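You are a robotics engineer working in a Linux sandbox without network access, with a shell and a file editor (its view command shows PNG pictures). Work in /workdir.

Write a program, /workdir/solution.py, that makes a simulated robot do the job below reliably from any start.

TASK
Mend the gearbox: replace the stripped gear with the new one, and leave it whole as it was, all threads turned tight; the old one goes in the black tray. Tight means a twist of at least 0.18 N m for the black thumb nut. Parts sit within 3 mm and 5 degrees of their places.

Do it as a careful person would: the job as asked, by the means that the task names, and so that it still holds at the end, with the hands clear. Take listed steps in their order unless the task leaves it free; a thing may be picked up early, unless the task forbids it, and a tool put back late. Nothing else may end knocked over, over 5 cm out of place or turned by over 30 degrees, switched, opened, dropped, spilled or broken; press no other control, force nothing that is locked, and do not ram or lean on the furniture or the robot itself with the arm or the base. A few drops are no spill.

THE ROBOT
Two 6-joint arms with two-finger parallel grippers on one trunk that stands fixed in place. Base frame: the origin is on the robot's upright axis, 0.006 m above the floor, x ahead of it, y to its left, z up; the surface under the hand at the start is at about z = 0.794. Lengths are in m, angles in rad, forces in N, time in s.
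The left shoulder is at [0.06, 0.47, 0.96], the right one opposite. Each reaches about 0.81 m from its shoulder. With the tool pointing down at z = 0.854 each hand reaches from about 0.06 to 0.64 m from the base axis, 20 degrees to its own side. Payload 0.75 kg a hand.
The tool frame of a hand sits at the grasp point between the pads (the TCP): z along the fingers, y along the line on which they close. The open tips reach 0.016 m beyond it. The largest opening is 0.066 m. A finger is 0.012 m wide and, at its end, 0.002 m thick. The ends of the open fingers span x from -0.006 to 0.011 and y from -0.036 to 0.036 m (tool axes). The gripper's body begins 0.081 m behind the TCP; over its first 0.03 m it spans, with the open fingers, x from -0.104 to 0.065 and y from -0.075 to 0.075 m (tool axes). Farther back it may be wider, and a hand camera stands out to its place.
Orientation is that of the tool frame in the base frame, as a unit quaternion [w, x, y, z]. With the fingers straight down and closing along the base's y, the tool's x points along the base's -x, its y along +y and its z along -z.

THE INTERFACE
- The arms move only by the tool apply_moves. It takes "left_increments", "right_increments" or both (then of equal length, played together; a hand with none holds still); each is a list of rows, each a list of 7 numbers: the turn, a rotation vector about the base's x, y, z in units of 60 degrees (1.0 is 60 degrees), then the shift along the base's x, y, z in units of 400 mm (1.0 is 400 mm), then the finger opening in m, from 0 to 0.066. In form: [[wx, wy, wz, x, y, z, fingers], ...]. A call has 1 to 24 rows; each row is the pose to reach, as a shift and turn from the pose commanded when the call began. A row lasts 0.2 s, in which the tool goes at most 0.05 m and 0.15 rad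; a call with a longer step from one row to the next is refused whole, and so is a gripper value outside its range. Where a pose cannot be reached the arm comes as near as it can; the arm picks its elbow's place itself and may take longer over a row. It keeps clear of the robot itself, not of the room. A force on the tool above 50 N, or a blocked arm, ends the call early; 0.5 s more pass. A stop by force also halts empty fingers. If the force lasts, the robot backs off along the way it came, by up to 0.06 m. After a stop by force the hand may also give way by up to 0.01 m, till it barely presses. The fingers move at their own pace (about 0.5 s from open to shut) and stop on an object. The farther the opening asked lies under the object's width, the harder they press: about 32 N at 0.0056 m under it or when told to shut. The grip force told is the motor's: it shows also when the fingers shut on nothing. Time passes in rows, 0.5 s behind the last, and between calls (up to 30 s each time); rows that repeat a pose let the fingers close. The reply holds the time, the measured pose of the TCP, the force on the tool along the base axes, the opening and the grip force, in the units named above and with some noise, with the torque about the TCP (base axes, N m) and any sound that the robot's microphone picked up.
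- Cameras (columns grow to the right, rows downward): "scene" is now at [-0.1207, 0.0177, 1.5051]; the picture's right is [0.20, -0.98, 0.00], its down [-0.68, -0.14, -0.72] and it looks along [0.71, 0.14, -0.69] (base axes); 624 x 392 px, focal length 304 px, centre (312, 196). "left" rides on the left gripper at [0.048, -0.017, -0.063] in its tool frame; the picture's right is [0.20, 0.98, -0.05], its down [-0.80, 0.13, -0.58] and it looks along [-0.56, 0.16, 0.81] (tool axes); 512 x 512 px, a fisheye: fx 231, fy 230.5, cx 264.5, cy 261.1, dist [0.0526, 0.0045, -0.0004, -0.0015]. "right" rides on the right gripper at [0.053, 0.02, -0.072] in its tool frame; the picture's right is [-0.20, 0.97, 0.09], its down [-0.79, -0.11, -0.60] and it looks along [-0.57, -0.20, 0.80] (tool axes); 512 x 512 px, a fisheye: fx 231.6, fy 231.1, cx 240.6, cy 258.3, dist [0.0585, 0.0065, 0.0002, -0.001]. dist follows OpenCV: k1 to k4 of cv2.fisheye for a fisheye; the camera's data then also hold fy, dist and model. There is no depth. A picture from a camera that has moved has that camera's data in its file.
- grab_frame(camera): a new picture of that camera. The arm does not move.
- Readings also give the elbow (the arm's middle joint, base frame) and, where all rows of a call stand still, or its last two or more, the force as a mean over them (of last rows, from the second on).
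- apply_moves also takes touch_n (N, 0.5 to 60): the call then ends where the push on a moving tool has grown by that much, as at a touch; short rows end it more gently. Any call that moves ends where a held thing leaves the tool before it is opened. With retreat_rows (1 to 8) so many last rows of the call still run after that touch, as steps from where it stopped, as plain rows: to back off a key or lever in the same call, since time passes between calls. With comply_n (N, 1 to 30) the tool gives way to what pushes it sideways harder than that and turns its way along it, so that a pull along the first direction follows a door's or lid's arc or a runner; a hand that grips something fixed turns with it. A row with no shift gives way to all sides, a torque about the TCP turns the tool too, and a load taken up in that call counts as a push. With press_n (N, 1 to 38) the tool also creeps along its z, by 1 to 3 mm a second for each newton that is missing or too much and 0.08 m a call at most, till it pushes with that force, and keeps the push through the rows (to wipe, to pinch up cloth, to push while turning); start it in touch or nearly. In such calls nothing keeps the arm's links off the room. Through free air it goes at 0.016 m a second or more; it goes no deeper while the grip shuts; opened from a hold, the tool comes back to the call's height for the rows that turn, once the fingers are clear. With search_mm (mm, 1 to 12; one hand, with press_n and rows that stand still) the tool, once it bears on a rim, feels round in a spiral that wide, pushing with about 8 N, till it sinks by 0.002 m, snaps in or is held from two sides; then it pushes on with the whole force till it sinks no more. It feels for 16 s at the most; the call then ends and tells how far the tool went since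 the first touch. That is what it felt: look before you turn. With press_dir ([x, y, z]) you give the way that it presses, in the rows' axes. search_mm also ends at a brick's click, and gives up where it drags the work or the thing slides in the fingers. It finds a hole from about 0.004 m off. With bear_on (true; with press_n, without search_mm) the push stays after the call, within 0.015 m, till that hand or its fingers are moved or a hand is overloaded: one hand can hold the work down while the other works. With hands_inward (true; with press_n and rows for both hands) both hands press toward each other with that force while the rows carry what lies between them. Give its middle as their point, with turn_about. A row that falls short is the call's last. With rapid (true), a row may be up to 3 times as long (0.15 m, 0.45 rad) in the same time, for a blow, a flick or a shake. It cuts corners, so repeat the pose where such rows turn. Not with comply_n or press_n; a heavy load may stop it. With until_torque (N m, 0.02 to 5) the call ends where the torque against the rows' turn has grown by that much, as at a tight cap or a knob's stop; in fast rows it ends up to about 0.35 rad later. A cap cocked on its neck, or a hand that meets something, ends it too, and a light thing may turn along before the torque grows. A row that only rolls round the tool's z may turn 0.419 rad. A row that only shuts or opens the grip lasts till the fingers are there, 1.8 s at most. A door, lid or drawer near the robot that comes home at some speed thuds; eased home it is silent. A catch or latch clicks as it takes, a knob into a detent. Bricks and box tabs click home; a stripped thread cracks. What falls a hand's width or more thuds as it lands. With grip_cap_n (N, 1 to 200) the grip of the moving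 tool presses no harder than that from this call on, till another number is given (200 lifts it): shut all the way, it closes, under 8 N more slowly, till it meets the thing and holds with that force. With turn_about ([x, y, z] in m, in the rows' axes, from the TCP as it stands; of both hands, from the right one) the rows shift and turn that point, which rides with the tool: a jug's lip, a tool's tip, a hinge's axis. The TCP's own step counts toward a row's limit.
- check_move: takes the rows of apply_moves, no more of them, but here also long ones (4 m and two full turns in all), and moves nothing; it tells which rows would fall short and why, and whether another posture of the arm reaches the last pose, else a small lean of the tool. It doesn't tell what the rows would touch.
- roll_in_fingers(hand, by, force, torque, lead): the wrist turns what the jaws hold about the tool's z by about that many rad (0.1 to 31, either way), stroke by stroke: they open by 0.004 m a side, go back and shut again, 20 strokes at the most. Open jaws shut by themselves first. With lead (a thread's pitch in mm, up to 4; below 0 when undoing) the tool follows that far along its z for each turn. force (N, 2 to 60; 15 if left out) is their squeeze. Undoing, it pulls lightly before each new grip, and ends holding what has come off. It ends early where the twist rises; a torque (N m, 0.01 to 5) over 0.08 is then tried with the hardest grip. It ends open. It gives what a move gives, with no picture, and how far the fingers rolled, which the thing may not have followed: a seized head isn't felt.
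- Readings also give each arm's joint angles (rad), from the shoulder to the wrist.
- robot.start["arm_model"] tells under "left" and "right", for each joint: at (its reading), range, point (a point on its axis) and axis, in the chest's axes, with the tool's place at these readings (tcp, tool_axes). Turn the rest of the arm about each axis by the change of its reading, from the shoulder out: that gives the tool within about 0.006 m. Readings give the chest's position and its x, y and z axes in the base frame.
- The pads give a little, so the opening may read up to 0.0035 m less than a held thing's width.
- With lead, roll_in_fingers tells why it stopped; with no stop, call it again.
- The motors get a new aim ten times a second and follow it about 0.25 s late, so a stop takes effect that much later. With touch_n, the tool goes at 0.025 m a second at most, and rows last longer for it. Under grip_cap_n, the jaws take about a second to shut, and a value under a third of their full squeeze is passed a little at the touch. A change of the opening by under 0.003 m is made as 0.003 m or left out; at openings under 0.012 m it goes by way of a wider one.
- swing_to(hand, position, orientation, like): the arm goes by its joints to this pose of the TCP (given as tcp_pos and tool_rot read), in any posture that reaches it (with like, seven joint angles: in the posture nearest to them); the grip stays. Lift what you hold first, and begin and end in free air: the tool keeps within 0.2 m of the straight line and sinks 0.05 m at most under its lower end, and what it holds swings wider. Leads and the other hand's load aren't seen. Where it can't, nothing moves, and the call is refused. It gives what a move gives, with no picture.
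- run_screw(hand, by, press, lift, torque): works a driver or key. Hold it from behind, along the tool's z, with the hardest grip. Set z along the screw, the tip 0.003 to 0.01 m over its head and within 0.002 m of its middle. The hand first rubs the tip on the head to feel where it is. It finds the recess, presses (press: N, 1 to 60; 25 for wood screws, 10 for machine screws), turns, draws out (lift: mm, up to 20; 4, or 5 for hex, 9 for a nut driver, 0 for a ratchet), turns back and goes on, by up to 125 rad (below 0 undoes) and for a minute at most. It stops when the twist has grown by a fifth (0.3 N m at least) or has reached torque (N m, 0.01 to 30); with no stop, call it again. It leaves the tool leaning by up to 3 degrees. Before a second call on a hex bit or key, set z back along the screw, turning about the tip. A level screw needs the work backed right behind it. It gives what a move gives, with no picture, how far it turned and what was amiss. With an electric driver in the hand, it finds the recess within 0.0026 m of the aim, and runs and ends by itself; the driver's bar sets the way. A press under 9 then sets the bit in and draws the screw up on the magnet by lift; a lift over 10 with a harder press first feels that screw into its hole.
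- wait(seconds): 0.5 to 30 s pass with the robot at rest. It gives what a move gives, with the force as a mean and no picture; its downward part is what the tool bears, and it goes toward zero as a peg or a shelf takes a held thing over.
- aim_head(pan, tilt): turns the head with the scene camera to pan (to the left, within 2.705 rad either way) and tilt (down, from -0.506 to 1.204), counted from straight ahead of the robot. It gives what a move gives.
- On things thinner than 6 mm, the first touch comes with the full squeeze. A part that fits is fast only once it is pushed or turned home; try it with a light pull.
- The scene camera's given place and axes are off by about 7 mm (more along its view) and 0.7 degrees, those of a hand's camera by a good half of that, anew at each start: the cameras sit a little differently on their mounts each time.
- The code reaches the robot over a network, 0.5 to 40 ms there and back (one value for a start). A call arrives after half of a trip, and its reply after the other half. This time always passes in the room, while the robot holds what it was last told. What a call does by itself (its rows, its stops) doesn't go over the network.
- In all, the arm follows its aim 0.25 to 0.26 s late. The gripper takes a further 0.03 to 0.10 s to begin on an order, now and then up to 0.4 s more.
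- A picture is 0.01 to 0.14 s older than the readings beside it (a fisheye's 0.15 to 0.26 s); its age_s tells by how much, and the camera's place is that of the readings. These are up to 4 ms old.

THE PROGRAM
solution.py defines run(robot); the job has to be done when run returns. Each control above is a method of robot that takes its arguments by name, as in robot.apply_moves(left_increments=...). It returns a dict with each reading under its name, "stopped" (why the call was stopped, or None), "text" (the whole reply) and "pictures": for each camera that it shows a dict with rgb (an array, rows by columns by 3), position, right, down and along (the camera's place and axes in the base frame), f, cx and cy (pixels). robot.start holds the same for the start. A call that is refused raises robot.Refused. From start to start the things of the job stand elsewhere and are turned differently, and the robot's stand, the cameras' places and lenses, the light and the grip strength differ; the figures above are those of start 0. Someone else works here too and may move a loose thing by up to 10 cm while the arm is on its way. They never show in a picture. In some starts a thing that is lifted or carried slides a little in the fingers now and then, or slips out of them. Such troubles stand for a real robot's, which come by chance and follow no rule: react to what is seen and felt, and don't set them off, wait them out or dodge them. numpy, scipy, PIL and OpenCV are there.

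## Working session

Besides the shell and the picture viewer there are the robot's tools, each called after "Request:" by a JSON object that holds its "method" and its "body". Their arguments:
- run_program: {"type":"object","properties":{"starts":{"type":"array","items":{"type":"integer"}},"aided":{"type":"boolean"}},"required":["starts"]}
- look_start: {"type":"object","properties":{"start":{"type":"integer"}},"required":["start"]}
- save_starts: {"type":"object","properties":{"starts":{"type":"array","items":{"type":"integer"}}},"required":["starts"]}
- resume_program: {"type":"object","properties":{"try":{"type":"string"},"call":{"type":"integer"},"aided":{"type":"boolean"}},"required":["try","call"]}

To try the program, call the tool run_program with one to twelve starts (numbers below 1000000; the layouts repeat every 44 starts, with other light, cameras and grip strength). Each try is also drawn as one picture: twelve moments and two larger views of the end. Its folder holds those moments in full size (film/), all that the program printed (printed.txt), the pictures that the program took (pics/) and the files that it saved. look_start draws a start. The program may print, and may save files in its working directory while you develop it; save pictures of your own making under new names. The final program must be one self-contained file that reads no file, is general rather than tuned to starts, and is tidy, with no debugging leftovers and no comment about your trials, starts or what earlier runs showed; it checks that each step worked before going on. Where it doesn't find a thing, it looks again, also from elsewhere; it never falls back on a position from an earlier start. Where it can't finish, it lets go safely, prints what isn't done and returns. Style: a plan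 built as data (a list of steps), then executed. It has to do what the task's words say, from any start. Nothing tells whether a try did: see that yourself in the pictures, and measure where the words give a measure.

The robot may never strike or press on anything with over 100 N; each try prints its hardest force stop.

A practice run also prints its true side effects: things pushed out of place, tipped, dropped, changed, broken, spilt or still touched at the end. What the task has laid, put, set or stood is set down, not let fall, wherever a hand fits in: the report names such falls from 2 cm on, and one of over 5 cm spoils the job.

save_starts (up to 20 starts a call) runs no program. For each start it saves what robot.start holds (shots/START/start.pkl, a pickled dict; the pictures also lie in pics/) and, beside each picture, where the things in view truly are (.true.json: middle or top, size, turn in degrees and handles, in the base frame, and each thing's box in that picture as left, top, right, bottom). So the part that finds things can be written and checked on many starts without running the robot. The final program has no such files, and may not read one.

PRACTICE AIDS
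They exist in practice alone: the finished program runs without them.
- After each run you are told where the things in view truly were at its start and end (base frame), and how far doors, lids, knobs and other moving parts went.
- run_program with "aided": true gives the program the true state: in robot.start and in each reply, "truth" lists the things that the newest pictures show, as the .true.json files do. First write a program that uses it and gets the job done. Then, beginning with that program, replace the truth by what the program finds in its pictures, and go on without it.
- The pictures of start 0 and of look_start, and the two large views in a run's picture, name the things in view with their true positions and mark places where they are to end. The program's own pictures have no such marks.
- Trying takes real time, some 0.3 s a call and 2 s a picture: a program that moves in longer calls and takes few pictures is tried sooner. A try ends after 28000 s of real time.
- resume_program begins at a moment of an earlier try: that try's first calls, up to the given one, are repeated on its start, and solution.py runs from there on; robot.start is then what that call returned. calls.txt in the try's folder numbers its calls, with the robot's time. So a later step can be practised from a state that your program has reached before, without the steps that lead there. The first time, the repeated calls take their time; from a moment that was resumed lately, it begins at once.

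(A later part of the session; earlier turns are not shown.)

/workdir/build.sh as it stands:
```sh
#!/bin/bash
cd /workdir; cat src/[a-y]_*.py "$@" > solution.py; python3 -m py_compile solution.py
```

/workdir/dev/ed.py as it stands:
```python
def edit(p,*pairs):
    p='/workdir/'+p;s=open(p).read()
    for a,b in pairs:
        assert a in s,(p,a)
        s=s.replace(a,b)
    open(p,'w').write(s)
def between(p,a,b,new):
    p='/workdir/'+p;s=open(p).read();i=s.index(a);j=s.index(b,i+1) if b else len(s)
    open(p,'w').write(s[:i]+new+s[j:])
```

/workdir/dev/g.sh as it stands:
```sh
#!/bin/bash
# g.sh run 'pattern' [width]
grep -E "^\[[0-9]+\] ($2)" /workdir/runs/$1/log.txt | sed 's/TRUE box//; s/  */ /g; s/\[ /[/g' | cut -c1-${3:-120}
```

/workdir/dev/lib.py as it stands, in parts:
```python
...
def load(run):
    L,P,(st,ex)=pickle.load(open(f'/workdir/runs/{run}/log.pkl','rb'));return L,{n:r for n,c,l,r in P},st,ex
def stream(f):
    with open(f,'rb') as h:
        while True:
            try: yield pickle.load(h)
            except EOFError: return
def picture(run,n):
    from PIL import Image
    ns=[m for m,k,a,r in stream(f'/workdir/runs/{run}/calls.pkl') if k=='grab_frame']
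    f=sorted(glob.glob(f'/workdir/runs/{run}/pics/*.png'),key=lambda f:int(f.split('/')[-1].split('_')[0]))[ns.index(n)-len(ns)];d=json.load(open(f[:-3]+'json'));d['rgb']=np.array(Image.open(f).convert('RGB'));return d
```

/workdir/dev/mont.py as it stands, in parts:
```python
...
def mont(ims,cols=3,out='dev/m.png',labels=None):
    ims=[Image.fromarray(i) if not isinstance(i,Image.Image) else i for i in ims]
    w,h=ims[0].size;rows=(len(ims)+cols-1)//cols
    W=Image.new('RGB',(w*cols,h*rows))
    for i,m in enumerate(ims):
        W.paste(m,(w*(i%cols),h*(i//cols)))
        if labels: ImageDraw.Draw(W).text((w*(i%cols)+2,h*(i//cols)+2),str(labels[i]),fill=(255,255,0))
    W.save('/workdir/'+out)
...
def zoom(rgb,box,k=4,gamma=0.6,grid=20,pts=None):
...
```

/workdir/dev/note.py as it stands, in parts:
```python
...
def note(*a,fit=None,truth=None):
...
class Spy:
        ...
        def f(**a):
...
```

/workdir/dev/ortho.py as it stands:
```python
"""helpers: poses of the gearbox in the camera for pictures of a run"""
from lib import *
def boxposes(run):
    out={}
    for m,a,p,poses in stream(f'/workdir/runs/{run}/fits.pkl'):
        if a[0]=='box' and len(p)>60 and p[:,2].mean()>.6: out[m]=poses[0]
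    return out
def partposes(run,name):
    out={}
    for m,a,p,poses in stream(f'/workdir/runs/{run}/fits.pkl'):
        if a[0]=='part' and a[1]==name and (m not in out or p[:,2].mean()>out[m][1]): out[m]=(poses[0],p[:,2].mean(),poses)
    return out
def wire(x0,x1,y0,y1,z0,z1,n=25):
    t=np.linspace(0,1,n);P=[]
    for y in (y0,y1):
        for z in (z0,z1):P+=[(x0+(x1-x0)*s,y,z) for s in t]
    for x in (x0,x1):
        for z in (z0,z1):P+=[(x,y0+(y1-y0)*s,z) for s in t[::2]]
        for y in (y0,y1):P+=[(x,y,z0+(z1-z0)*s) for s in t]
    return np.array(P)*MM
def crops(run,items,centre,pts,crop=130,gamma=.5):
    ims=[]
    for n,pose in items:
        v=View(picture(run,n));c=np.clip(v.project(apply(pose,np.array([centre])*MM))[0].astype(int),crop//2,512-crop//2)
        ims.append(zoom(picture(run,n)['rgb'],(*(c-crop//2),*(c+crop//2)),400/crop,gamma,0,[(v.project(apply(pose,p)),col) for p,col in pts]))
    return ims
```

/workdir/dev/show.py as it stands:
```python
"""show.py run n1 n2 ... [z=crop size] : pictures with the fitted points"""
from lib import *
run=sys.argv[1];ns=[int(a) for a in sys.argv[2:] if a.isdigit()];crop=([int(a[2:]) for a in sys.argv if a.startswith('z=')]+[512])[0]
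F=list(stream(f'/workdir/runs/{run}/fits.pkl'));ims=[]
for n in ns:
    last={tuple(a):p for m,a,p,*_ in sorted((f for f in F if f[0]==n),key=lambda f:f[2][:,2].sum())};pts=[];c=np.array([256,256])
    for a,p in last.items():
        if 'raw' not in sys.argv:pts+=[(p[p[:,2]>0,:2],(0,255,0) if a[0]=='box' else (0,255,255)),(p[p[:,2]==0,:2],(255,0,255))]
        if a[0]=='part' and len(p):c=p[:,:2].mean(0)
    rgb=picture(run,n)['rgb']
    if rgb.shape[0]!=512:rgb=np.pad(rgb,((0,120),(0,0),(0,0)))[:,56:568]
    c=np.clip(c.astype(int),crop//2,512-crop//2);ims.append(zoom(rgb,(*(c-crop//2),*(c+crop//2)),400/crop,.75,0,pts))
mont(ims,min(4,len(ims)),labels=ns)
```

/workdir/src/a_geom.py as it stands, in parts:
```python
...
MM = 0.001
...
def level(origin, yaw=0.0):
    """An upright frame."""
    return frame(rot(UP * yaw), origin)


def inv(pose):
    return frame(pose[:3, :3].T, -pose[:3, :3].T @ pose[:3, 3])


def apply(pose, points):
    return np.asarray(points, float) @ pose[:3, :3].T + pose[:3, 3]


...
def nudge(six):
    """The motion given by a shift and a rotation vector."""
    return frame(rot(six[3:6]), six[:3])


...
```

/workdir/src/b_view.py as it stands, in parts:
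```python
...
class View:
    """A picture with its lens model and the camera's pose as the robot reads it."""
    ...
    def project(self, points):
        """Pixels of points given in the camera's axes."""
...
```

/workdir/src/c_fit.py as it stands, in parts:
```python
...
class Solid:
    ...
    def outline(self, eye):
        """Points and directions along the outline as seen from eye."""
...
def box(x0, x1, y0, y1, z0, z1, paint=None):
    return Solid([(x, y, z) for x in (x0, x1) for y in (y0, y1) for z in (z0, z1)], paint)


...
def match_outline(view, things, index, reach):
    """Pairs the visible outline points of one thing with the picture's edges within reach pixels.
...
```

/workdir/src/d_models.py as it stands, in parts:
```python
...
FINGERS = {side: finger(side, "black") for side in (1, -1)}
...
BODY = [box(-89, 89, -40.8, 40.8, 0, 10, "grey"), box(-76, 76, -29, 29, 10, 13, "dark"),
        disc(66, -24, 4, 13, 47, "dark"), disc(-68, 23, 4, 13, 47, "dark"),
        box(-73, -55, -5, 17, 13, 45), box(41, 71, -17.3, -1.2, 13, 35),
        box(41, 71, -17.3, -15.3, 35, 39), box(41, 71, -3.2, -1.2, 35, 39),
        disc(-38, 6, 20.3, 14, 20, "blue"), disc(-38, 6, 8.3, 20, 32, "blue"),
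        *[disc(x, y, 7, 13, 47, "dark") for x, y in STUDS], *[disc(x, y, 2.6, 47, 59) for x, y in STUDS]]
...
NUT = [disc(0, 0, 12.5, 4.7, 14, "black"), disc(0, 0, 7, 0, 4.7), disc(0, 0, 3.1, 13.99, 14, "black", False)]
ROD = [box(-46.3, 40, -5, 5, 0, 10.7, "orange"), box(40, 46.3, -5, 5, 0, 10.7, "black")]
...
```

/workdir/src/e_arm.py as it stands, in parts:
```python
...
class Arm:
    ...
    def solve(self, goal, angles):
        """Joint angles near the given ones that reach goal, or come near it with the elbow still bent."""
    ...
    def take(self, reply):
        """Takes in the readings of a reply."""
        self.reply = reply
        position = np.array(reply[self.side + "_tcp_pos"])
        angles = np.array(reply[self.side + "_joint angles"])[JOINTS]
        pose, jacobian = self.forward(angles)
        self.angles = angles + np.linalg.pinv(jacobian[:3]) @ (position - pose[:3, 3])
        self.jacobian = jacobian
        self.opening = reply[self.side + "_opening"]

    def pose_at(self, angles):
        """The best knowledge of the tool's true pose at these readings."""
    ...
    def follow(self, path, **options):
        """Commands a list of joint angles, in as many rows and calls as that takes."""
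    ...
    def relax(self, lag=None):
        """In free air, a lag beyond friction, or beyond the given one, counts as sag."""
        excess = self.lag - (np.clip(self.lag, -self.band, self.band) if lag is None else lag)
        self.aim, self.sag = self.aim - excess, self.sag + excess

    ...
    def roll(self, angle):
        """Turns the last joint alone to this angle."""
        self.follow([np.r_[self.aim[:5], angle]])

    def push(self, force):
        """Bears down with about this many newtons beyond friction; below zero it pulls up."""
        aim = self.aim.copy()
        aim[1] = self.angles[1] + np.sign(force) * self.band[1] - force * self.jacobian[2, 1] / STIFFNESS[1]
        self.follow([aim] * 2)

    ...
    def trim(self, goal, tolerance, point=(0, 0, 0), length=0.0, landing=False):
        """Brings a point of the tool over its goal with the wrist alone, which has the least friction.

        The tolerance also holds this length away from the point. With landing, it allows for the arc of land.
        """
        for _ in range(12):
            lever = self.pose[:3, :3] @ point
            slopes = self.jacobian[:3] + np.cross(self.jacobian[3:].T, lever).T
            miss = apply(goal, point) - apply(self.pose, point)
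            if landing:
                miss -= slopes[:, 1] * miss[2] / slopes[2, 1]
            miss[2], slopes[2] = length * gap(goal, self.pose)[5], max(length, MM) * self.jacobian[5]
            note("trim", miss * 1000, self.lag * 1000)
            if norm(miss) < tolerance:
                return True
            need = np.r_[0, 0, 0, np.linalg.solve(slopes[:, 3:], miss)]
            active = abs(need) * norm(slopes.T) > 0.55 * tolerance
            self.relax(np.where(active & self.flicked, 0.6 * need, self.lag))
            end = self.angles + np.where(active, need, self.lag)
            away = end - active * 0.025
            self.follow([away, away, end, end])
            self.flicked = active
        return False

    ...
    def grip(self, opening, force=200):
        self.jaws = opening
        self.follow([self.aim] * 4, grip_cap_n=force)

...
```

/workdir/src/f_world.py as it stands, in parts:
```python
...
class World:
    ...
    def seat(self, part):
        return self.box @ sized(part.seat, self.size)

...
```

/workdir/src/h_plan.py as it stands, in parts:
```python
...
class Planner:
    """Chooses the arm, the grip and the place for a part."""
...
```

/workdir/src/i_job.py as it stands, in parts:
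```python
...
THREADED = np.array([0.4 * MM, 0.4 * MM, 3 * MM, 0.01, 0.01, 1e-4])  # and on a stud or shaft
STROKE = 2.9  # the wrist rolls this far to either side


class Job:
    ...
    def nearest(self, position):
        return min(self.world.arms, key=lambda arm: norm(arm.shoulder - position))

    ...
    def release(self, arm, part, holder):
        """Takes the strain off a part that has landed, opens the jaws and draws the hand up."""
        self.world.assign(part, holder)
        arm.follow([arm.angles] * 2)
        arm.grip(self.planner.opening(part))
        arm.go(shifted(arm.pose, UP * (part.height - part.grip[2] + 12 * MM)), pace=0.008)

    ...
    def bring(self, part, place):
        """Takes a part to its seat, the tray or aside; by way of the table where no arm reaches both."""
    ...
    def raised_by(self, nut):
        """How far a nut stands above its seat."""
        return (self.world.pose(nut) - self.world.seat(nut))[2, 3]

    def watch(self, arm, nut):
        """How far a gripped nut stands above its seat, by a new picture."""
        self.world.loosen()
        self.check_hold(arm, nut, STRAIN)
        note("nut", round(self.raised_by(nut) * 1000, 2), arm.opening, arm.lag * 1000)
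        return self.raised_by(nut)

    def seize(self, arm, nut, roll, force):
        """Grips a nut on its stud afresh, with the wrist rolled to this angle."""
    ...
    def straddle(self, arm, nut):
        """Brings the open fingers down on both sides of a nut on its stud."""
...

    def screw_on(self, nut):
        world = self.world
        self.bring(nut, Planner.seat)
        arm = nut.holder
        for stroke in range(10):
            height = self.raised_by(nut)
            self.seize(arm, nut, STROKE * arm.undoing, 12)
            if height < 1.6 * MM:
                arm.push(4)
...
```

View /workdir/dev/m.png

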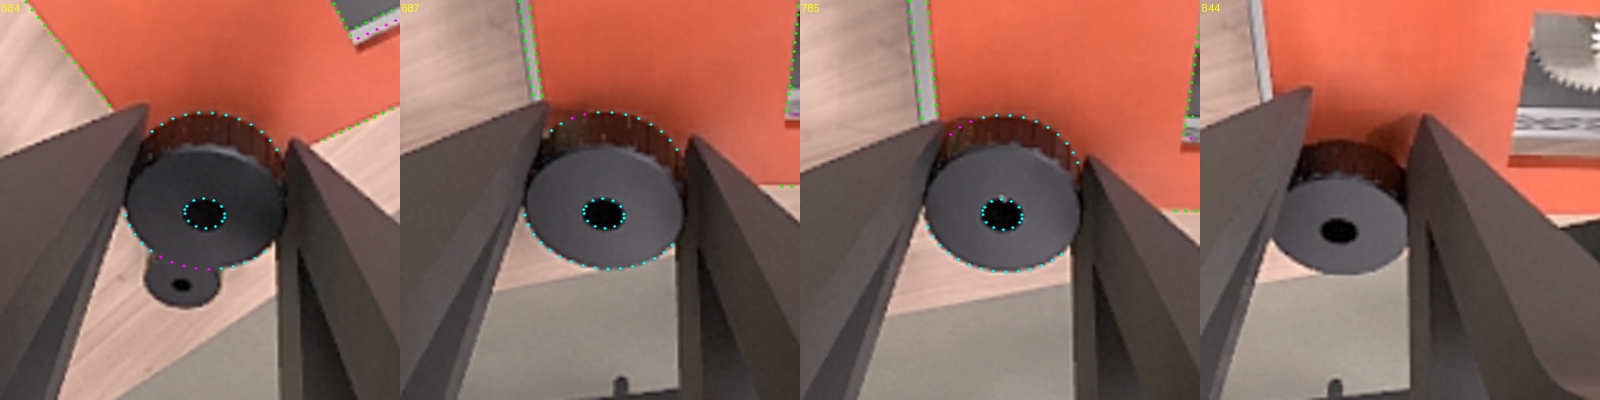

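```bash
cd /workdir; dev/g.sh 017_start21 'reach|part|trim' 70 | awk -F'[][]' '($2<496)||($2>637&&$2<659)'; dev/g.sh 016_start21 'landed|part first' 70 | awk -F'[][]' '$2>120'
```

```text
[477] part green gear 139 0.82 [1.8 0. -2.2 -0.5 1.1 -0. ]
[478] reach [6.2 -1.1 2.3 -3.4 -12.9 -0.2] [0.7 20. -6.2 -1. -4. 1.7]
[479] reach [4. -0.6 2.7 0.8 -10.1 2.1] [-1.5 17.2 -9. -4. -0.5 3.2]
[480] reach [-1.7 0.6 -1. 3.6 2.3 1.8] [2.5 -15.4 -3.7 -4. 2. 4. ]
[480] trim [-1.7 0.6 0. ] [2.5 -15.4 -3.7 -4. 2. 4. ]
[481] trim [-1.5 1.2 -0. ] [0.5 -13.7 -3. -4.5 6.2 0. ]
[482] trim [-1.1 0.2 0. ] [-2. -10.7 -3.3 4.9 4.1 -9. ]
[483] trim [-0.9 0.5 0. ] [-2.3 -9.9 -3.9 2.8 5.7 -5. ]
[484] trim [0.3 0.5 0. ] [-1.2 -11.4 -2.7 -1.7 -2.8 -2. ]
[486] part green gear 144 0.78 [-0.2 0.1 -0.3 -0.9 1.6 0. ]
[487] reach [1.5 -0.1 -2. -4. -0.3 -6.8] [-2.5 20. 6. 2.1 -4. -4. ]
[488] reach [0.2 0.8 -1.3 2.8 5.9 -10.8] [-2.5 20. -9. 1.8 -1.5 -4. ]
[489] reach [-1.8 0.6 -1. -0.3 6.5 -2.1] [-2.5 20. -5.8 -0.1 4. -4. ]
[489] trim [-1.8 0.6 -0. ] [-2.5 20. -5.8 -0.1 4. -4. ]
[490] trim [-2.7 0.5 0. ] [0.5 17. -2.1 -4.1 7.5 6. ]
[491] trim [-1.6 -0.3 0. ] [-0.4 11.6 -0.7 1.5 8.5 8. ]
[492] trim [-0.2 -0.2 0. ] [0.7 4.7 -0.6 -0.7 5.8 12. ]
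[495] part green gear 153 0.84 [-0.5 0.1 0.5 3.3 11.5 -0. ]
[642] part first nut 59 0.98 [-0.2 -1.3 1. -0.2 0.7 -0. ]
[643] reach [2. -1.8 2.5 -2. -7.2 -5.5] [2.5 19.3 0.7 2.5 -2.4 1.2]
[644] reach [1. -0.3 2. -0.5 -1.9 -2. ] [2.4 10.5 -9. -1.3 4. -4. ]
[644] trim [1. -0.3 -0. ] [2.4 10.5 -9. -1.3 4. -4. ]
[645] trim [-2. 1.8 0. ] [0.6 10.8 -6.8 0.4 8.9 3. ]
[646] trim [-2.6 0.4 0. ] [0.5 10.9 -4.6 4.3 8.7 2. ]
[647] trim [-2.4 0.9 0. ] [0.8 10.5 -3.1 0.2 10.7 3. ]
[648] trim [1.3 -0.1 0. ] [-1.4 10.9 -3.9 2.2 -4.9 2. ]
[649] trim [0.4 0.1 0. ] [-1.1 10.8 -1.9 2.3 -5.2 2. ]
[651] part first nut 61 1.0 [-0. 0.1 0.1 -0.1 0.9 0. ]
[652] reach [2.2 -0.2 0.6 -1.4 -4.6 2.8] [-2.5 20. 2.3 3.2 -4. 4. ]
[652] trim [2.2 -0.2 0. ] [-2.5 20. 2.3 3.2 -4. 4. ]
[653] trim [0.7 -1.5 0. ] [-1.2 14. 1.1 2.6 0.3 -0. ]
[654] trim [0.5 -1.3 0. ] [-0.5 13.9 1.2 3.7 -4.9 2. ]
[655] trim [0.2 -0.6 0. ] [-0.8 14.1 1.5 3.5 -2.7 2. ]
[658] part first nut 42 1.0 [0.2 -0. -0. 0.4 9.6 0. ]
[123] part first nut 40 1.0 [0. -0. -0. 2.1 1.2 0. ]
[129] part first nut 40 1.0 [0. -0.1 0. 3.1 -2.8 0. ]
[132] landed [2.1 -0. 0.6 1.7 0.7 -2.2]
[137] part first nut 61 1.0 [0.2 -0.2 0.4 -0. 1. 0. ]
[241] landed [4. -3. 0.8 -5.8 -13.2 2.6]
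[276] landed [0.3 -2. -6.2 -5.4 0.6 0.2]
[309] landed [3.5 -1.4 2. -2.6 -5.5 1. ]
[342] landed [5.2 -0. -0.7 3.6 -5.1 -5.6]
[373] landed [3. -3. 1.3 -0.3 -3.1 3.7]
[407] landed [2. 1.5 -2.2 5. 4.2 -3.2]
```

```bash
cd /workdir/dev
python3 - <<'E'
from ed import *
edit('src/e_arm.py',('end = self.angles + np.where(active, need, self.lag)','end = self.angles + np.where(active, need, 0)'),
('self.follow([self.aim] * 4, grip_cap_n=force)','self.follow([self.angles] * 4, grip_cap_n=force)'),
('''        self.opening = reply[self.side + "_opening"]
''','''        self.opening = reply[self.side + "_opening"]
        self.twist = reply[self.side + "_moment"][2]
'''))
between('src/i_job.py','    def screw_on(',None,'''    def wind(self, arm):
        """Turns a gripped nut in small steps; True if it stops turning under a tight twist."""
        arm.push(8)
        free, resisted, twists = arm.twist, 0.0, [0.0]
        while arm.aim[5] * arm.undoing > 0.2 - STROKE and resisted < 1.2:
            step = 0.04 if max(twists[-2:]) > 0.4 * TIGHT else 0.2
            resisted += step * (twists[-1] > 0.4 * TIGHT)
            arm.roll(arm.aim[5] - step * arm.undoing)
            twists.append(arm.twist)
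            if min(twists[-2:]) > TIGHT:
                break
        note("twist", free, *twists, arm.opening)
        arm.roll(arm.angles[5])
        return min(twists[-2:]) > TIGHT

    def screw_on(self, nut):
        world = self.world
        if nut.holder is not world:
            self.bring(nut, Planner.seat)
        arm = self.nearest(world.seat(nut)[:3, 3])
        if nut.holder is world:
            self.straddle(arm, nut)
        proofs = 0
        for stroke in range(16):
            near = self.raised_by(nut) < 1.6 * MM
            self.seize(arm, nut, STROKE * arm.undoing, 200 if near else 12)
            if near:
                proofs += self.wind(arm)
                if proofs == 2 and nut is world.nuts[1]:
                    globals()["TIGHT"] = 0.9
                    self.wind(arm)
            else:
                arm.push(1)
                arm.roll(-STROKE * arm.undoing)
            self.watch(arm, nut)
            if proofs == 2:
                break
        self.release(arm, nut, world)


''')
edit('src/i_job.py',('STROKE = 2.9  # the wrist rolls this far to either side\n','STROKE = 2.9  # the wrist rolls this far to either side\nTIGHT = 0.38  # N m as read: what the task asks, with a margin for friction and noise\n'))
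E
cd ..; echo "017_start21 11" > dev/resume.txt; ./build.sh dev/note.py dev/exp6.py; head -2 runs/017_start21/calls.txt; grep -n " 807.4 s" runs/017_start21/calls.txt
python3 - <<'E'
import pickle
a=pickle.load(open('/workdir/runs/017_start21/ck11.pkl','rb'));print(a['start']['t'])
E
```

```text
1 2.2 s apply_moves
2 5.3 s apply_moves
637:637 807.4 s wait
0.0
```

Request:
{"method": "resume_program", "body": {"try": "017_start21", "call": 637, "aided": true}}

```text
start 21: the program ran to its end; ended at 1076 s after 239 calls; force stops 0; side effects: pusher nut1 is still touched; picture: runs/018_start21/film.png
truly, at the start (base frame, m): gearbox middle [0.374, 0.091, 0.82], turned -106.0 degrees; blue gear middle [0.39, 0.125, 0.813], turned -106.0 degrees; new gear middle [0.457, -0.097, 0.803], turned 78.0 degrees; green gear middle [0.375, 0.072, 0.827], turned -106.0 degrees; orange pusher rod middle [0.351, 0.041, 0.83], turned -106.0 degrees; red gearbox cover middle [0.374, 0.091, 0.839], turned -106.0 degrees; black thumb nut middle [0.373, 0.156, 0.85], turned -175.0 degrees; black thumb nut middle [0.376, 0.03, 0.849], turned 24.0 degrees; stripped gear middle [0.382, 0.098, 0.82], turned -106.0 degrees; black tray top [0.41, 0.282, 0.795], turned -18.0 degrees; white spares tray middle [0.459, -0.081, 0.796], turned -81.0 degrees; black tray middle [0.41, 0.282, 0.803], turned -18.0 degrees; dart magazine middle [0.701, -0.03, 0.805], turned -93.0 degrees
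truly, at the end (base frame, m): gearbox middle [0.367, 0.092, 0.82], turned -104.0 degrees; blue gear middle [0.381, 0.126, 0.813], turned -105.0 degrees; new gear middle [0.375, 0.1, 0.82], turned 169.0 degrees; orange pusher rod middle [0.345, 0.041, 0.83], turned -104.0 degrees; red gearbox cover middle [0.368, 0.092, 0.839], turned -104.0 degrees; black thumb nut middle [0.364, 0.157, 0.848], turned -49.0 degrees; black thumb nut middle [0.386, 0.013, 0.961], turned -180.0 degrees; stripped gear middle [0.407, 0.285, 0.804], turned -65.0 degrees; black tray top [0.41, 0.282, 0.795], turned -18.0 degrees; white spares tray middle [0.459, -0.081, 0.796], turned -81.0 degrees; black tray middle [0.41, 0.282, 0.803], turned -18.0 degrees; dart magazine middle [0.701, -0.03, 0.805], turned -93.0 degrees; torn foam dart middle [0.769, -0.128, 0.8], turned -36.0 degrees; left flywheel middle [0.694, -0.285, 0.839], turned to 0.0 degrees (shut 0.0, open 360.0)
truly, parts that move: upper feed lip turns from 0 (shut) to 10 (open) degrees: -0 at the start, -0 to -0 on the way, -0 at the end; left flywheel turns from 0 (shut) to 360 (open) degrees: 0 at the start, 0 to 0 on the way, 0 at the end
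12 a place is out of reach
```

```bash
cd /workdir; dev/g.sh 018_start21 'CHECK|down|seen|nut|twist|REPLY' 420 | sed 's/ 0\./ ./g; s/-0\./-./g; s/\(nut [^[]*\)\[.*/\1/'; grep -c trim runs/018_start21/log.txt
```

```text
[678] down 0 5.73 [0.1 .3 -5.7 -23.1 -8.8 -15.2]
[680] seen 5.75 [-.7 -.2 -5.7 4.8 2.2 -12.1]
[683] nut 4.67 .0232 
[692] nut 3.62 .0232 
[702] nut 2.84 .0232 
[713] nut 1.95 .0237 
[723] nut 1.18 .0232 
[759] twist -.02 .0 .0 .03 .03 .03 .01 .01 -.04 -.02 .02 .02 -.03 .01 .03 .04 -.01 .04 .02 .03 .0 .02 .06 .02 .01 .08 .03 .03 .08 .03 .023
[762] nut -.05 .023 
[798] twist .0 .0 .01 .05 .02 .03 -.03 .02 .01 .01 .05 -.04 .0 -.01 -.01 .03 .01 -.03 .0 .01 .0 .07 .2 .2 .23 .23 .31 .33 .33 .41 .42 .023
[801] nut -.28 .023 
[811] twist .07 .0 .53 .5 .0228
[814] nut .04 .0228 
[818] CHECKPOINT 12 call 818 t 1003.6 cpu 4
[876] REPLY apply_moves None ['left hand out of reach, approached as far as the arm can: row 1 (row 1: the arm is stretched; short by .008 m and .035 rad)']
64
```

```bash
cd /workdir; dev/g.sh 018_start21 'go|choice|hold|relay' 100 | awk -F'[][]' '$2>817' | cut -c1-90; cd dev; python3 - <<'E'
from lib import *
for n,k,a,r in stream('/workdir/runs/018_start21/calls.pkl'):
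    if n>868 and k!='grab_frame':print(n,k,len(a.get('left_increments',[])),r['left_tcp_pos'],r['left_joint angles'])
E
```

```text
[818] choice second nut left 1.76 [0. 0. 0.] [371.4 33.1 844. ]
[819] go [-0.1 -21.2 -2.1 -2.7 -1.3 2.9] 2.69
[821] go [0.9 -10.7 10.3 -17.2 -4.7 14.3] -0.86
[822] go [8.5 35.6 -0.3 -9.7 -5.5 14.9] -0.86
[825] go [2.9 21.2 -3.7 -3.8 -2.8 6.9] -0.84
[826] go [3.2 14.3 -11.6 -2.9 1.7 -0.1] -0.83
[832] go [-2.4 20.6 -1.3 -4.7 -11.8 -0.6] -0.84
[833] go [-1.2 14.5 -13. -4.2 -7.2 1.3] -0.84
[834] go [1. -19.3 -8.9 -1.9 2.4 -1.7] -0.83
[840] hold 0.023 [-0.1 0. 21.1] [0.4 22.3 0. ] True [0.367, 0.092, 0.82] -104.0 0 err [0.4
[841] go [-0.8 -20.7 -6. 2.9 2.4 -6.6] -0.83
[843] hold 0.023 [-0.2 0. 21.2] [0.3 21. -0. ] True [0.367, 0.092, 0.82] -104.0 0 err [0.4
[844] go [-0.2 -27.8 0. 1.6 1.5 -6.4] -0.83
[845] go [-2.5 16.7 -15.1 8. 15.2 -9.2] -0.09
[846] go [-7.4 18.8 4.3 4.3 -0.9 -5.2] -0.1
[849] hold 0.023 [-0.5 0. 21.6] [-0.3 10.8 0. ] True [0.367, 0.092, 0.82] -104.0 0 err [0.
[850] go [-4. 6.2 9.2 15.5 -14.7 -12. ] 2.9
[864] hold 0.023 [-0.5 0. 21.6] [0.1 11.7 -0. ] True [0.367, 0.092, 0.82] -104.0 0 err [0.
869 apply_moves 4 [0.384, 0.0171, 0.9554] [0.941, 0.829, 0.0, 0.621, 0.028, 1.703, 2.892]
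870 apply_moves 4 [0.385, 0.0155, 0.9597] [0.941, 0.845, 0.0, 0.578, 0.028, 1.728, 2.892]
871 apply_moves 4 [0.3837, 0.0166, 0.9658] [0.941, 0.857, 0.0, 0.532, 0.03, 1.77, 2.892]
872 apply_moves 4 [0.3851, 0.0164, 0.9716] [0.941, 0.892, 0.0, 0.445, 0.026, 1.827, 2.89]
873 apply_moves 4 [0.388, 0.0123, 0.9764] [0.941, 0.925, 0.0, 0.365, 0.026, 1.854, 2.889]
874 apply_moves 4 [0.3882, 0.0109, 0.971] [0.941, 0.972, 0.0, 0.291, 0.028, 1.894, 2.889]
875 apply_moves 4 [0.3872, 0.0143, 0.9755] [0.941, 0.993, 0.0, 0.234, 0.021, 1.941, 2.885]
876 apply_moves 4 [0.3872, 0.0144, 0.9754] [0.941, 0.995, 0.0, 0.232, 0.021, 1.943, 2.885]
```

```bash
cd /workdir; dev/g.sh 018_start21 'trim|reach' 100 | awk -F'[][]' '$2>849' | cut -c1-90 | head -22
```

```text
[850] reach [-2. 0.4 2.1 -11.7 5.6 -4.1] [-2.5 6.2 9. 4. -4. -4. ]
[850] trim [-2.1 0.1 -0. ] [-2.5 6.2 9. 4. -4. -4. ]
[851] trim [-1.7 2.9 -0. ] [-0.3 -1.6 12.5 -0.5 0.1 2. ]
[852] trim [-3.3 4.4 -0. ] [0.6 0.5 17.9 0.2 1.8 -0. ]
[853] trim [-4.9 7. -0. ] [-0.3 -0.2 18. -0.1 16.7 -0. ]
[854] trim [-7.2 9.4 -0. ] [0.3 -0.1 16.1 1.1 34. 0. ]
[855] trim [-6.1 8.4 -0. ] [-0.5 -0.2 18.8 -0.2 24.5 -0. ]
[856] trim [-7.7 10.3 -0. ] [-0.3 -2.2 22.2 1.9 33.1 0. ]
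[857] trim [-7.8 10.7 -0. ] [0.4 -0.8 17.9 -1.8 39.6 0. ]
[858] trim [-6.4 9.6 -0. ] [-0.4 -0.8 17.2 -1.1 33.2 -0. ]
[859] trim [-6. 8.8 -0. ] [-0.3 -4.4 20.3 0.9 27. -0. ]
[860] trim [-5.5 8.4 -0. ] [0.1 -0.3 16.5 -1. 27.6 0. ]
[861] trim [-6.3 10.1 -0. ] [-0.5 -4.7 21.8 -0.2 31.9 -0. ]
[864] trim [-3.6 3. -0. ] [0.8 -6.9 32.5 3.4 14. 5. ]
[865] trim [-6. 8.7 -0. ] [-0.9 -5.9 30.2 1.4 18.5 -0. ]
[866] trim [-7.1 9.9 0. ] [0.3 -5.2 29.6 0.1 26.4 3. ]
[867] trim [-8.7 12. 0. ] [0.1 -9.2 37.2 0. 32.4 2. ]
[868] trim [-9.7 13.8 0. ] [-0.3 -14. 39.1 -0.1 42.2 0. ]
[869] trim [-9.7 13.5 0. ] [0.3 -10.1 36.7 0.1 42.7 -0. ]
[870] trim [-10.9 15.5 0. ] [-0.2 -15.3 43.4 -0.1 50. -0. ]
[871] trim [-10. 15. 0.] [-0.1 -13. 45.2 -2. 43.2 -0. ]
[872] trim [-11.8 15.9 0. ] [0.3 -35.2 87.1 1. 24.6 2. ]
```

```bash
cd /workdir/dev; python3 - <<'E'
from ed import *
edit('src/e_arm.py',('''            end = self.angles + np.where(active, need, 0)
''','''            end = self.angles + np.where(active, need, self.lag)
            if not self.flicked.any():
                end[1] = self.angles[1]  # a strained shoulder would creep while the wrist shakes
'''),
('''            self.flicked = active
''','''            self.relax(self.lag * [0.5, 1, 0.5, 1, 1, 1])
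            self.flicked = active
'''))
edit('src/i_job.py',('free, resisted, twists = arm.twist, 0.0, [0.0]','free, resisted, twists = arm.twist, 0.0, [0.5 * TIGHT]'))
E
cd ..; echo "018_start21 12" > dev/resume.txt; ./build.sh dev/note.py dev/exp6.py
```

```text
(no output)
```

Request:
{"method": "resume_program", "body": {"try": "018_start21", "call": 818, "aided": true}}

```text
start 21: the program ran to its end; ended at 1151 s after 107 calls; force stops 0; side effects: the hand isn't clear of pusher cover; picture: runs/019_start21/film.png
truly, at the start (base frame, m): gearbox middle [0.374, 0.091, 0.82], turned -106.0 degrees; blue gear middle [0.39, 0.125, 0.813], turned -106.0 degrees; new gear middle [0.457, -0.097, 0.803], turned 78.0 degrees; green gear middle [0.375, 0.072, 0.827], turned -106.0 degrees; orange pusher rod middle [0.351, 0.041, 0.83], turned -106.0 degrees; red gearbox cover middle [0.374, 0.091, 0.839], turned -106.0 degrees; black thumb nut middle [0.373, 0.156, 0.85], turned -175.0 degrees; black thumb nut middle [0.376, 0.03, 0.849], turned 24.0 degrees; stripped gear middle [0.382, 0.098, 0.82], turned -106.0 degrees; black tray top [0.41, 0.282, 0.795], turned -18.0 degrees; white spares tray middle [0.459, -0.081, 0.796], turned -81.0 degrees; black tray middle [0.41, 0.282, 0.803], turned -18.0 degrees; dart magazine middle [0.701, -0.03, 0.805], turned -93.0 degrees
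truly, at the end (base frame, m): gearbox middle [0.356, 0.093, 0.82], turned -110.0 degrees; blue gear middle [0.373, 0.125, 0.813], turned -111.0 degrees; new gear middle [0.364, 0.1, 0.82], turned 162.0 degrees; green gear middle [0.355, 0.075, 0.827], turned -102.0 degrees; orange pusher rod middle [0.329, 0.046, 0.83], turned -108.0 degrees; red gearbox cover middle [0.356, 0.092, 0.839], turned -110.0 degrees; black thumb nut middle [0.359, 0.157, 0.848], turned -44.0 degrees; black thumb nut middle [0.353, 0.032, 0.848], turned 108.0 degrees; stripped gear middle [0.407, 0.285, 0.804], turned -65.0 degrees; black tray top [0.41, 0.282, 0.795], turned -18.0 degrees; white spares tray middle [0.459, -0.081, 0.796], turned -81.0 degrees; black tray middle [0.41, 0.282, 0.803], turned -18.0 degrees; dart magazine middle [0.701, -0.03, 0.805], turned -93.0 degrees; torn foam dart middle [0.769, -0.128, 0.8], turned -36.0 degrees; balance charger middle [0.733, 0.268, 0.808], turned -91.0 degrees
truly, parts that move: upper feed lip turns from 0 (shut) to 10 (open) degrees: -0 at the start, -0 to -0 on the way, -0 at the end
12 stopped in row 15 (left hand): the held thing left the tool; the commanded pose is now the measured one
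```

```bash
cd /workdir; dev/g.sh 019_start21 'CHECK|down|seen|nut|twist|REPLY' 420 | sed 's/ 0\./ ./g; s/-0\./-./g; s/\(nut [^[]*\)\[.*/\1/'; grep -c trim runs/019_start21/log.txt
```

```text
[866] down 0 5.89 [1. .4 -5.9 11.9 -3.7 -10.7]
[868] seen 7.13 [0.2 -.3 -7.1 31.3 10.2 -7. ]
[871] nut 8.4 .023 
[882] nut 7.88 .0235 
[894] nut 7.25 .0235 
[902] nut 6.12 .0232 
[910] nut 5.35 .0237 
[918] nut 4.87 .0235 
[925] REPLY apply_moves stopped in row 15 (left hand): the held thing left the tool; the commanded pose is now the measured one []
25
```

```bash
cd /workdir; dev/g.sh 019_start21 'box|hold' 200 | awk -F'[][]' '$2>845'| sed 's/\(True\|False\) \(.*\) err/\1/' | cut -c1-100; cd dev; python3 show.py 019_start21 868 871 882 918 && echo ok
```

```text
[849] box left 7 257 0.91 1.4 [-0. -0.5 0.2 -2.1 0.2]
[849] hold 0.023 [0.1 0. 21.2] [-0.7 19.9 0. ] True [0.4 0.7] 3.1 0.4 0.961
[858] box left 7 243 0.92 1.1 [0. -0.1 0.1 -0.8 0. ]
[858] hold 0.023 [0.9 0. 21.3] [-0.3 42.3 0. ] True [0.4 0.6] 3.2 0.3 0.961
[868] box left 7 239 0.9 1.2 [-0.8 -0.2 0. -0.6 0. ]
[868] hold 0.023 [0.6 -0. 21.2] [-1.7 54.4 0. ] True [1.6 -0.5] 3.2 -0.7 0.961
[871] box left 7 258 0.91 2.7 [-0.2 0.1 0.1 2.7 0. ]
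[871] hold 0.023 [0.7 0. 20.1] [-0.1 60.5 0. ] True [1.4 -0.4] 3.3 -0.6 0.961
[882] box left 7 245 0.93 2.9 [-0.1 0.2 0.1 2.5 0. ]
[882] hold 0.0235 [0.8 0. 16.8] [-5.1 54.2 -0. ] True [1.3 -0.2] 3.4 -0.4 0.961
[894] box left 7 248 0.93 2.9 [-0.1 0.2 0.1 -2. 0. ]
[894] hold 0.0235 [0.7 -0. 19. ] [-4.1 68.1 0. ] True [1.2 -0.1] 3.5 -0.5 0.961
[902] box left 7 264 0.91 2.8 [-1.4 -0.1 0.1 -20.3 0. ]
[902] hold 0.0232 [3.1 -0. 19.2] [-5.2 70. 0. ] True [1.8 -0.2] 3.5 0.3 0.961
[910] box left 7 251 0.92 2.8 [-0. -0. 0.1 -0.1 0. ]
[910] hold 0.0237 [0.4 -0.1 22. ] [-5. 50.5 -0. ] True [1.8 -0.2] 3.6 0.3 0.961
[918] box left 7 235 0.93 2.9 [-0.4 0. 0.1 0.1 0. ]
[918] hold 0.0235 [0.5 -0. 17.8] [-5.4 59.1 -0. ] True [1.4 -0.2] 3.6 0.3 0.961
ok
```

View /workdir/dev/m.png

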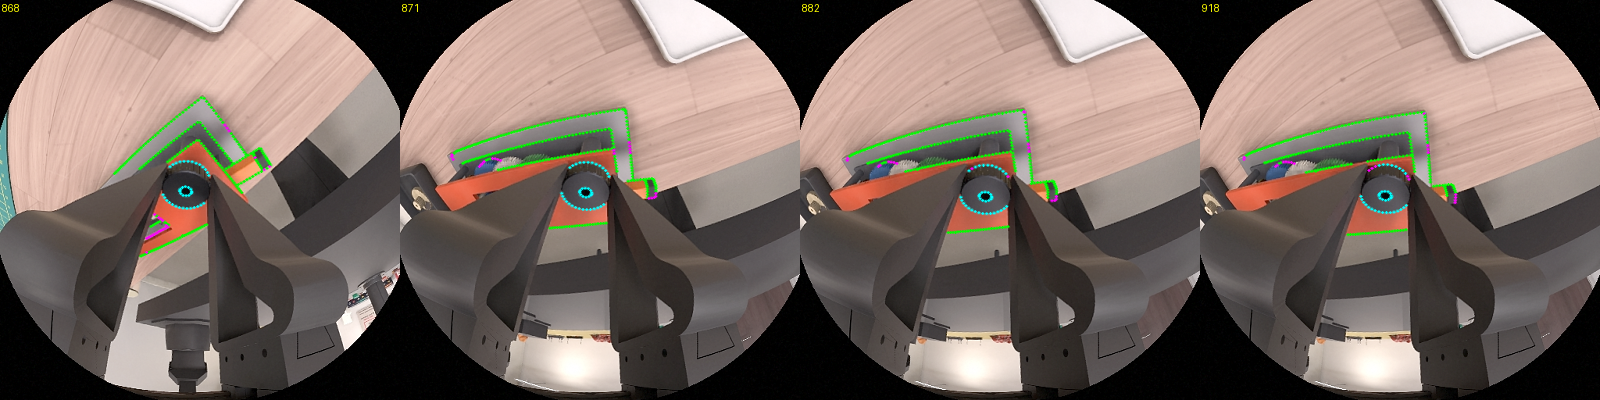

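```bash
cd /workdir/dev; python3 - <<'E'
from lib import *
for n,k,a,r in stream('/workdir/runs/019_start21/calls.pkl'):
    if n>845 and k=='grab_frame':print(n,[(t['name'][:5],t['foot_top_z'],t['tilt']) for t in r['truth'] if 'centre' in t and t['name'] in('gearbox','black thumb nut')])
E
```

```text
849 [('gearb', [0.791, 0.849], 0), ('black', [0.841, 0.855], 0), ('black', [0.864, 0.878], 0)]
858 [('gearb', [0.791, 0.849], 0), ('black', [0.841, 0.855], 0), ('black', [0.86, 0.874], 1)]
868 [('gearb', [0.791, 0.849], 0), ('black', [0.841, 0.855], 0), ('black', [0.847, 0.861], 0)]
871 [('gearb', [0.791, 0.849], 0), ('black', [0.841, 0.855], 0), ('black', [0.846, 0.86], 0)]
882 [('gearb', [0.791, 0.849], 0), ('black', [0.841, 0.855], 0), ('black', [0.846, 0.859], 0)]
894 [('gearb', [0.791, 0.849], 0), ('black', [0.841, 0.855], 0), ('black', [0.845, 0.858], 0)]
902 [('gearb', [0.791, 0.849], 0), ('black', [0.841, 0.855], 0), ('black', [0.844, 0.857], 0)]
910 [('gearb', [0.791, 0.849], 0), ('black', [0.841, 0.855], 0), ('black', [0.843, 0.856], 0)]
918 [('gearb', [0.791, 0.849], 0), ('black', [0.841, 0.855], 0), ('black', [0.842, 0.856], 0)]
```

```bash
cd /workdir/dev; cat > tmp.py <<'E'
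from ortho import *
run='019_start21';n=882
F=[f for f in stream(f'/workdir/runs/{run}/fits.pkl') if f[0]==n and f[1][0]=='box'][0];p=F[2];v=View(picture(run,n))
w=[wire(-89,89,-40.8,40.8,0,10),wire(-76,76,-29,29,47,52)]
rgb=picture(run,n)['rgb']
mont([zoom(rgb,(30,110,330,310),2.6,.8,0,[(p[p[:,2]>0,:2],(0,255,0)),(p[p[:,2]==0,:2],(255,0,255))]),zoom(rgb,(30,110,330,310),2.6,.8,0,[(v.project(apply(F[3][0],x)),(0,0,255)) for x in w])],2)
E
python3 tmp.py && echo ok
```

```text
ok
```

View /workdir/dev/m.png

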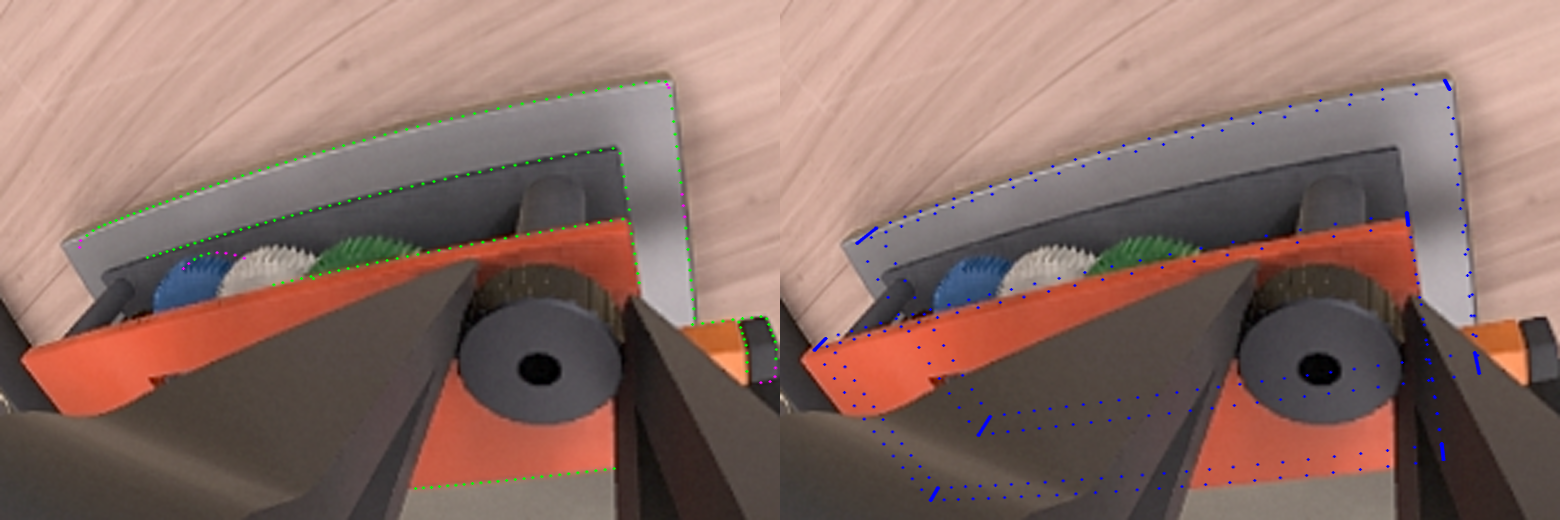

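```bash
cd /workdir/dev; cat > bundle.py <<'E'
from ortho import *
import os
def models(p):
    bx,by,bz,fx,fy,fz,cx,cy,cz,w0,w1,wy,ox,oy=p
    body=[box(ox-bx,ox+bx,oy-by,oy+by,bz-.01,bz,'grey'),box(-fx,fx,-fy,fy,fz,13,'dark')]+BODY[-10:]
    cov=[box(-cx,w0,-cy,cy,cz,52,'red'),box(w1,cx,-cy,cy,cz,52,'red'),box(w0,w1,-cy,-wy,cz,52,'red'),box(w0,w1,wy,cy,cz,52,'red')]
    return body,cov
p0=np.array([89,40.8,10,76,29,10,76,29,47,-34,14.5,16,0,0.]);sp=np.array([2,2,2,1,1,2,.01,1,1,1,1,1,1,1])
D=[]
for run in('016_start21','016_start35','017_start21','019_start21'):
    F=[(m,ps) for m,a,p,ps in stream(f'/workdir/runs/{run}/fits.pkl') if a[0]=='box' and len(p)>220 and p[:,2].mean()>.7 and len(ps)>=7]
    F=[(m,ps) for m,ps in F if abs((np.linalg.inv(ps[0])@ps[1])[2,3]-.047)<.002]
    for m,ps in (F[:10]+F[10::4] if run[:3]=='016' else F[::4]):D.append([View(picture(run,m)),ps,np.zeros(9),run,m])
print(len(D))
def things(d,M,x):
    v,ps=d[:2];T=ps[0]@nudge(x[:6]);mv=T@np.linalg.inv(ps[0])
    nuts=[(NUT,mv@q) for q in ps[3:-2] if (np.linalg.inv(ps[0])@q)[2,3]>.048]
    return [(M[0],T),(M[1],T@level((x[6],x[7],0),x[8])),(ROD,mv@ps[2]),*nuts,(FINGERS[1],ps[-2]),(FINGERS[-1],ps[-1])]
def res(d,M,x,E,N):
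    v=d[0];out=[]
    for i,(sol,pose) in enumerate(things(d,M,x)[:2]):
        out.append(((v.project(apply(pose,E[i][0]))-E[i][1])*N[i]).sum(1))
    return np.concatenate(out)
def deform(P,i,p,q):
    P=P/MM;Q=P.copy();c=lambda a,b:abs(a-b)<.02
    if i==0:
        top=c(P[:,2],p[2])&(c(abs(P[:,0]-p[12]),p[0])|c(abs(P[:,1]-p[13]),p[1]));Q[top]=(P[top]-[p[12],p[13],0])*q[:3]/p[:3]+[q[12],q[13],0]
        fl=~top&(P[:,2]<13.01)&(c(abs(P[:,0]),p[3])|c(abs(P[:,1]),p[4]));Q[fl,:2]=P[fl,:2]*q[3:5]/p[3:5];Q[fl&c(P[:,2],p[5]),2]=q[5]
    else:
        for ax,k in((0,6),(1,7),(1,11)):m=c(abs(P[:,ax]),p[k]);Q[m,ax]=np.sign(P[m,ax])*q[k]
        for ax,k in((2,8),(0,9),(0,10)):Q[c(P[:,ax],p[k]),ax]=q[k]
    return Q*MM
p=p0.copy();sx=np.array([.01]*3+[.1]*3+[.0007,.0007,.01])
for reach in(5,3,2,2):
    M=models(p);H=np.diag(1/sp**2);g=(p-p0)/sp**2;keep=[];tot=[]
    for d in D:
        m=[match_outline(d[0],things(d,M,d[2]),i,reach) for i in(0,1)];E=[a[:2] for a in m];N=[a[2] for a in m];w=np.concatenate([a[3] for a in m])
        r=res(d,M,d[2],E,N);w=w/(1+(r/(.35*reach))**2)/.5;tot.append(r[w>.1])
        Jx=np.column_stack([(res(d,M,d[2]+s*1e-3,E,N)-r)/(s.max()*1e-3) for s in np.diag(sx)])
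        Jp=np.column_stack([(res(d,M,d[2],[(deform(e[0],i,p,p+s),e[1]) for i,e in enumerate(E)],N)-r)/.01 for s in np.eye(len(p))*.01])
        A=np.linalg.inv(Jx.T@(Jx*w[:,None])+np.diag(1/sx**2));B=Jx.T@(Jp*w[:,None]);b=Jx.T@(w*r)+d[2]/sx**2
        H+=Jp.T@(Jp*w[:,None])-B.T@A@B;g+=Jp.T@(w*r)-B.T@A@b;keep.append((A,B,b))
    dp=-np.linalg.solve(H,g);p+=dp
    for d,(A,B,b) in zip(D,keep):d[2]=d[2]-A@(b+B@dp)
    print(p,np.median(abs(np.concatenate(tot))))
E
python3 -c "
from lib import *
print(len(BODY))"; time python3 bundle.py
cat > tmp.py <<'E'
from ortho import *
ims=[]
for run,n in(('019_start21',882),('016_start35',329),('016_start21',405),('017_start21',622)):
    F=[f for f in stream(f'/workdir/runs/{run}/fits.pkl') if f[0]==n][0];v=View(picture(run,n));pts=[]
    for side,pose in zip((1,-1),F[3][-2:]):
        for s,c in zip(FINGERS[side],((0,255,0),(255,0,0))):pts.append((v.project(apply(pose,s.outline(inv(pose)[:3,3])[0])),c))
    ims.append(zoom(picture(run,n)['rgb'],(0,100,512,450),1.5,.7,0,pts))
mont(ims,2)
E
python3 tmp.py
```

```text
14
39
[ 89.58  41.51   9.18  76.19  29.11  10.32  76.    28.95  48.9  -34.02  13.76  15.83  -0.02   0.02] 0.568518964389497
[ 89.55  41.52   9.24  76.19  29.12  10.6   76.    28.94  49.13 -34.02  13.63  15.79  -0.     0.02] 0.17816002524274407
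[ 89.49  41.49   9.31  76.19  29.12  10.76  76.    28.93  49.19 -34.03  13.56  15.77   0.02   0.02] 0.15353001679166361
[ 89.47  41.48   9.33  76.19  29.11  10.8   76.    28.93  49.21 -34.03  13.53  15.77   0.03   0.01] 0.144264869278865
real	0m4.293s
user	0m4.297s
sys	0m0.164s
```

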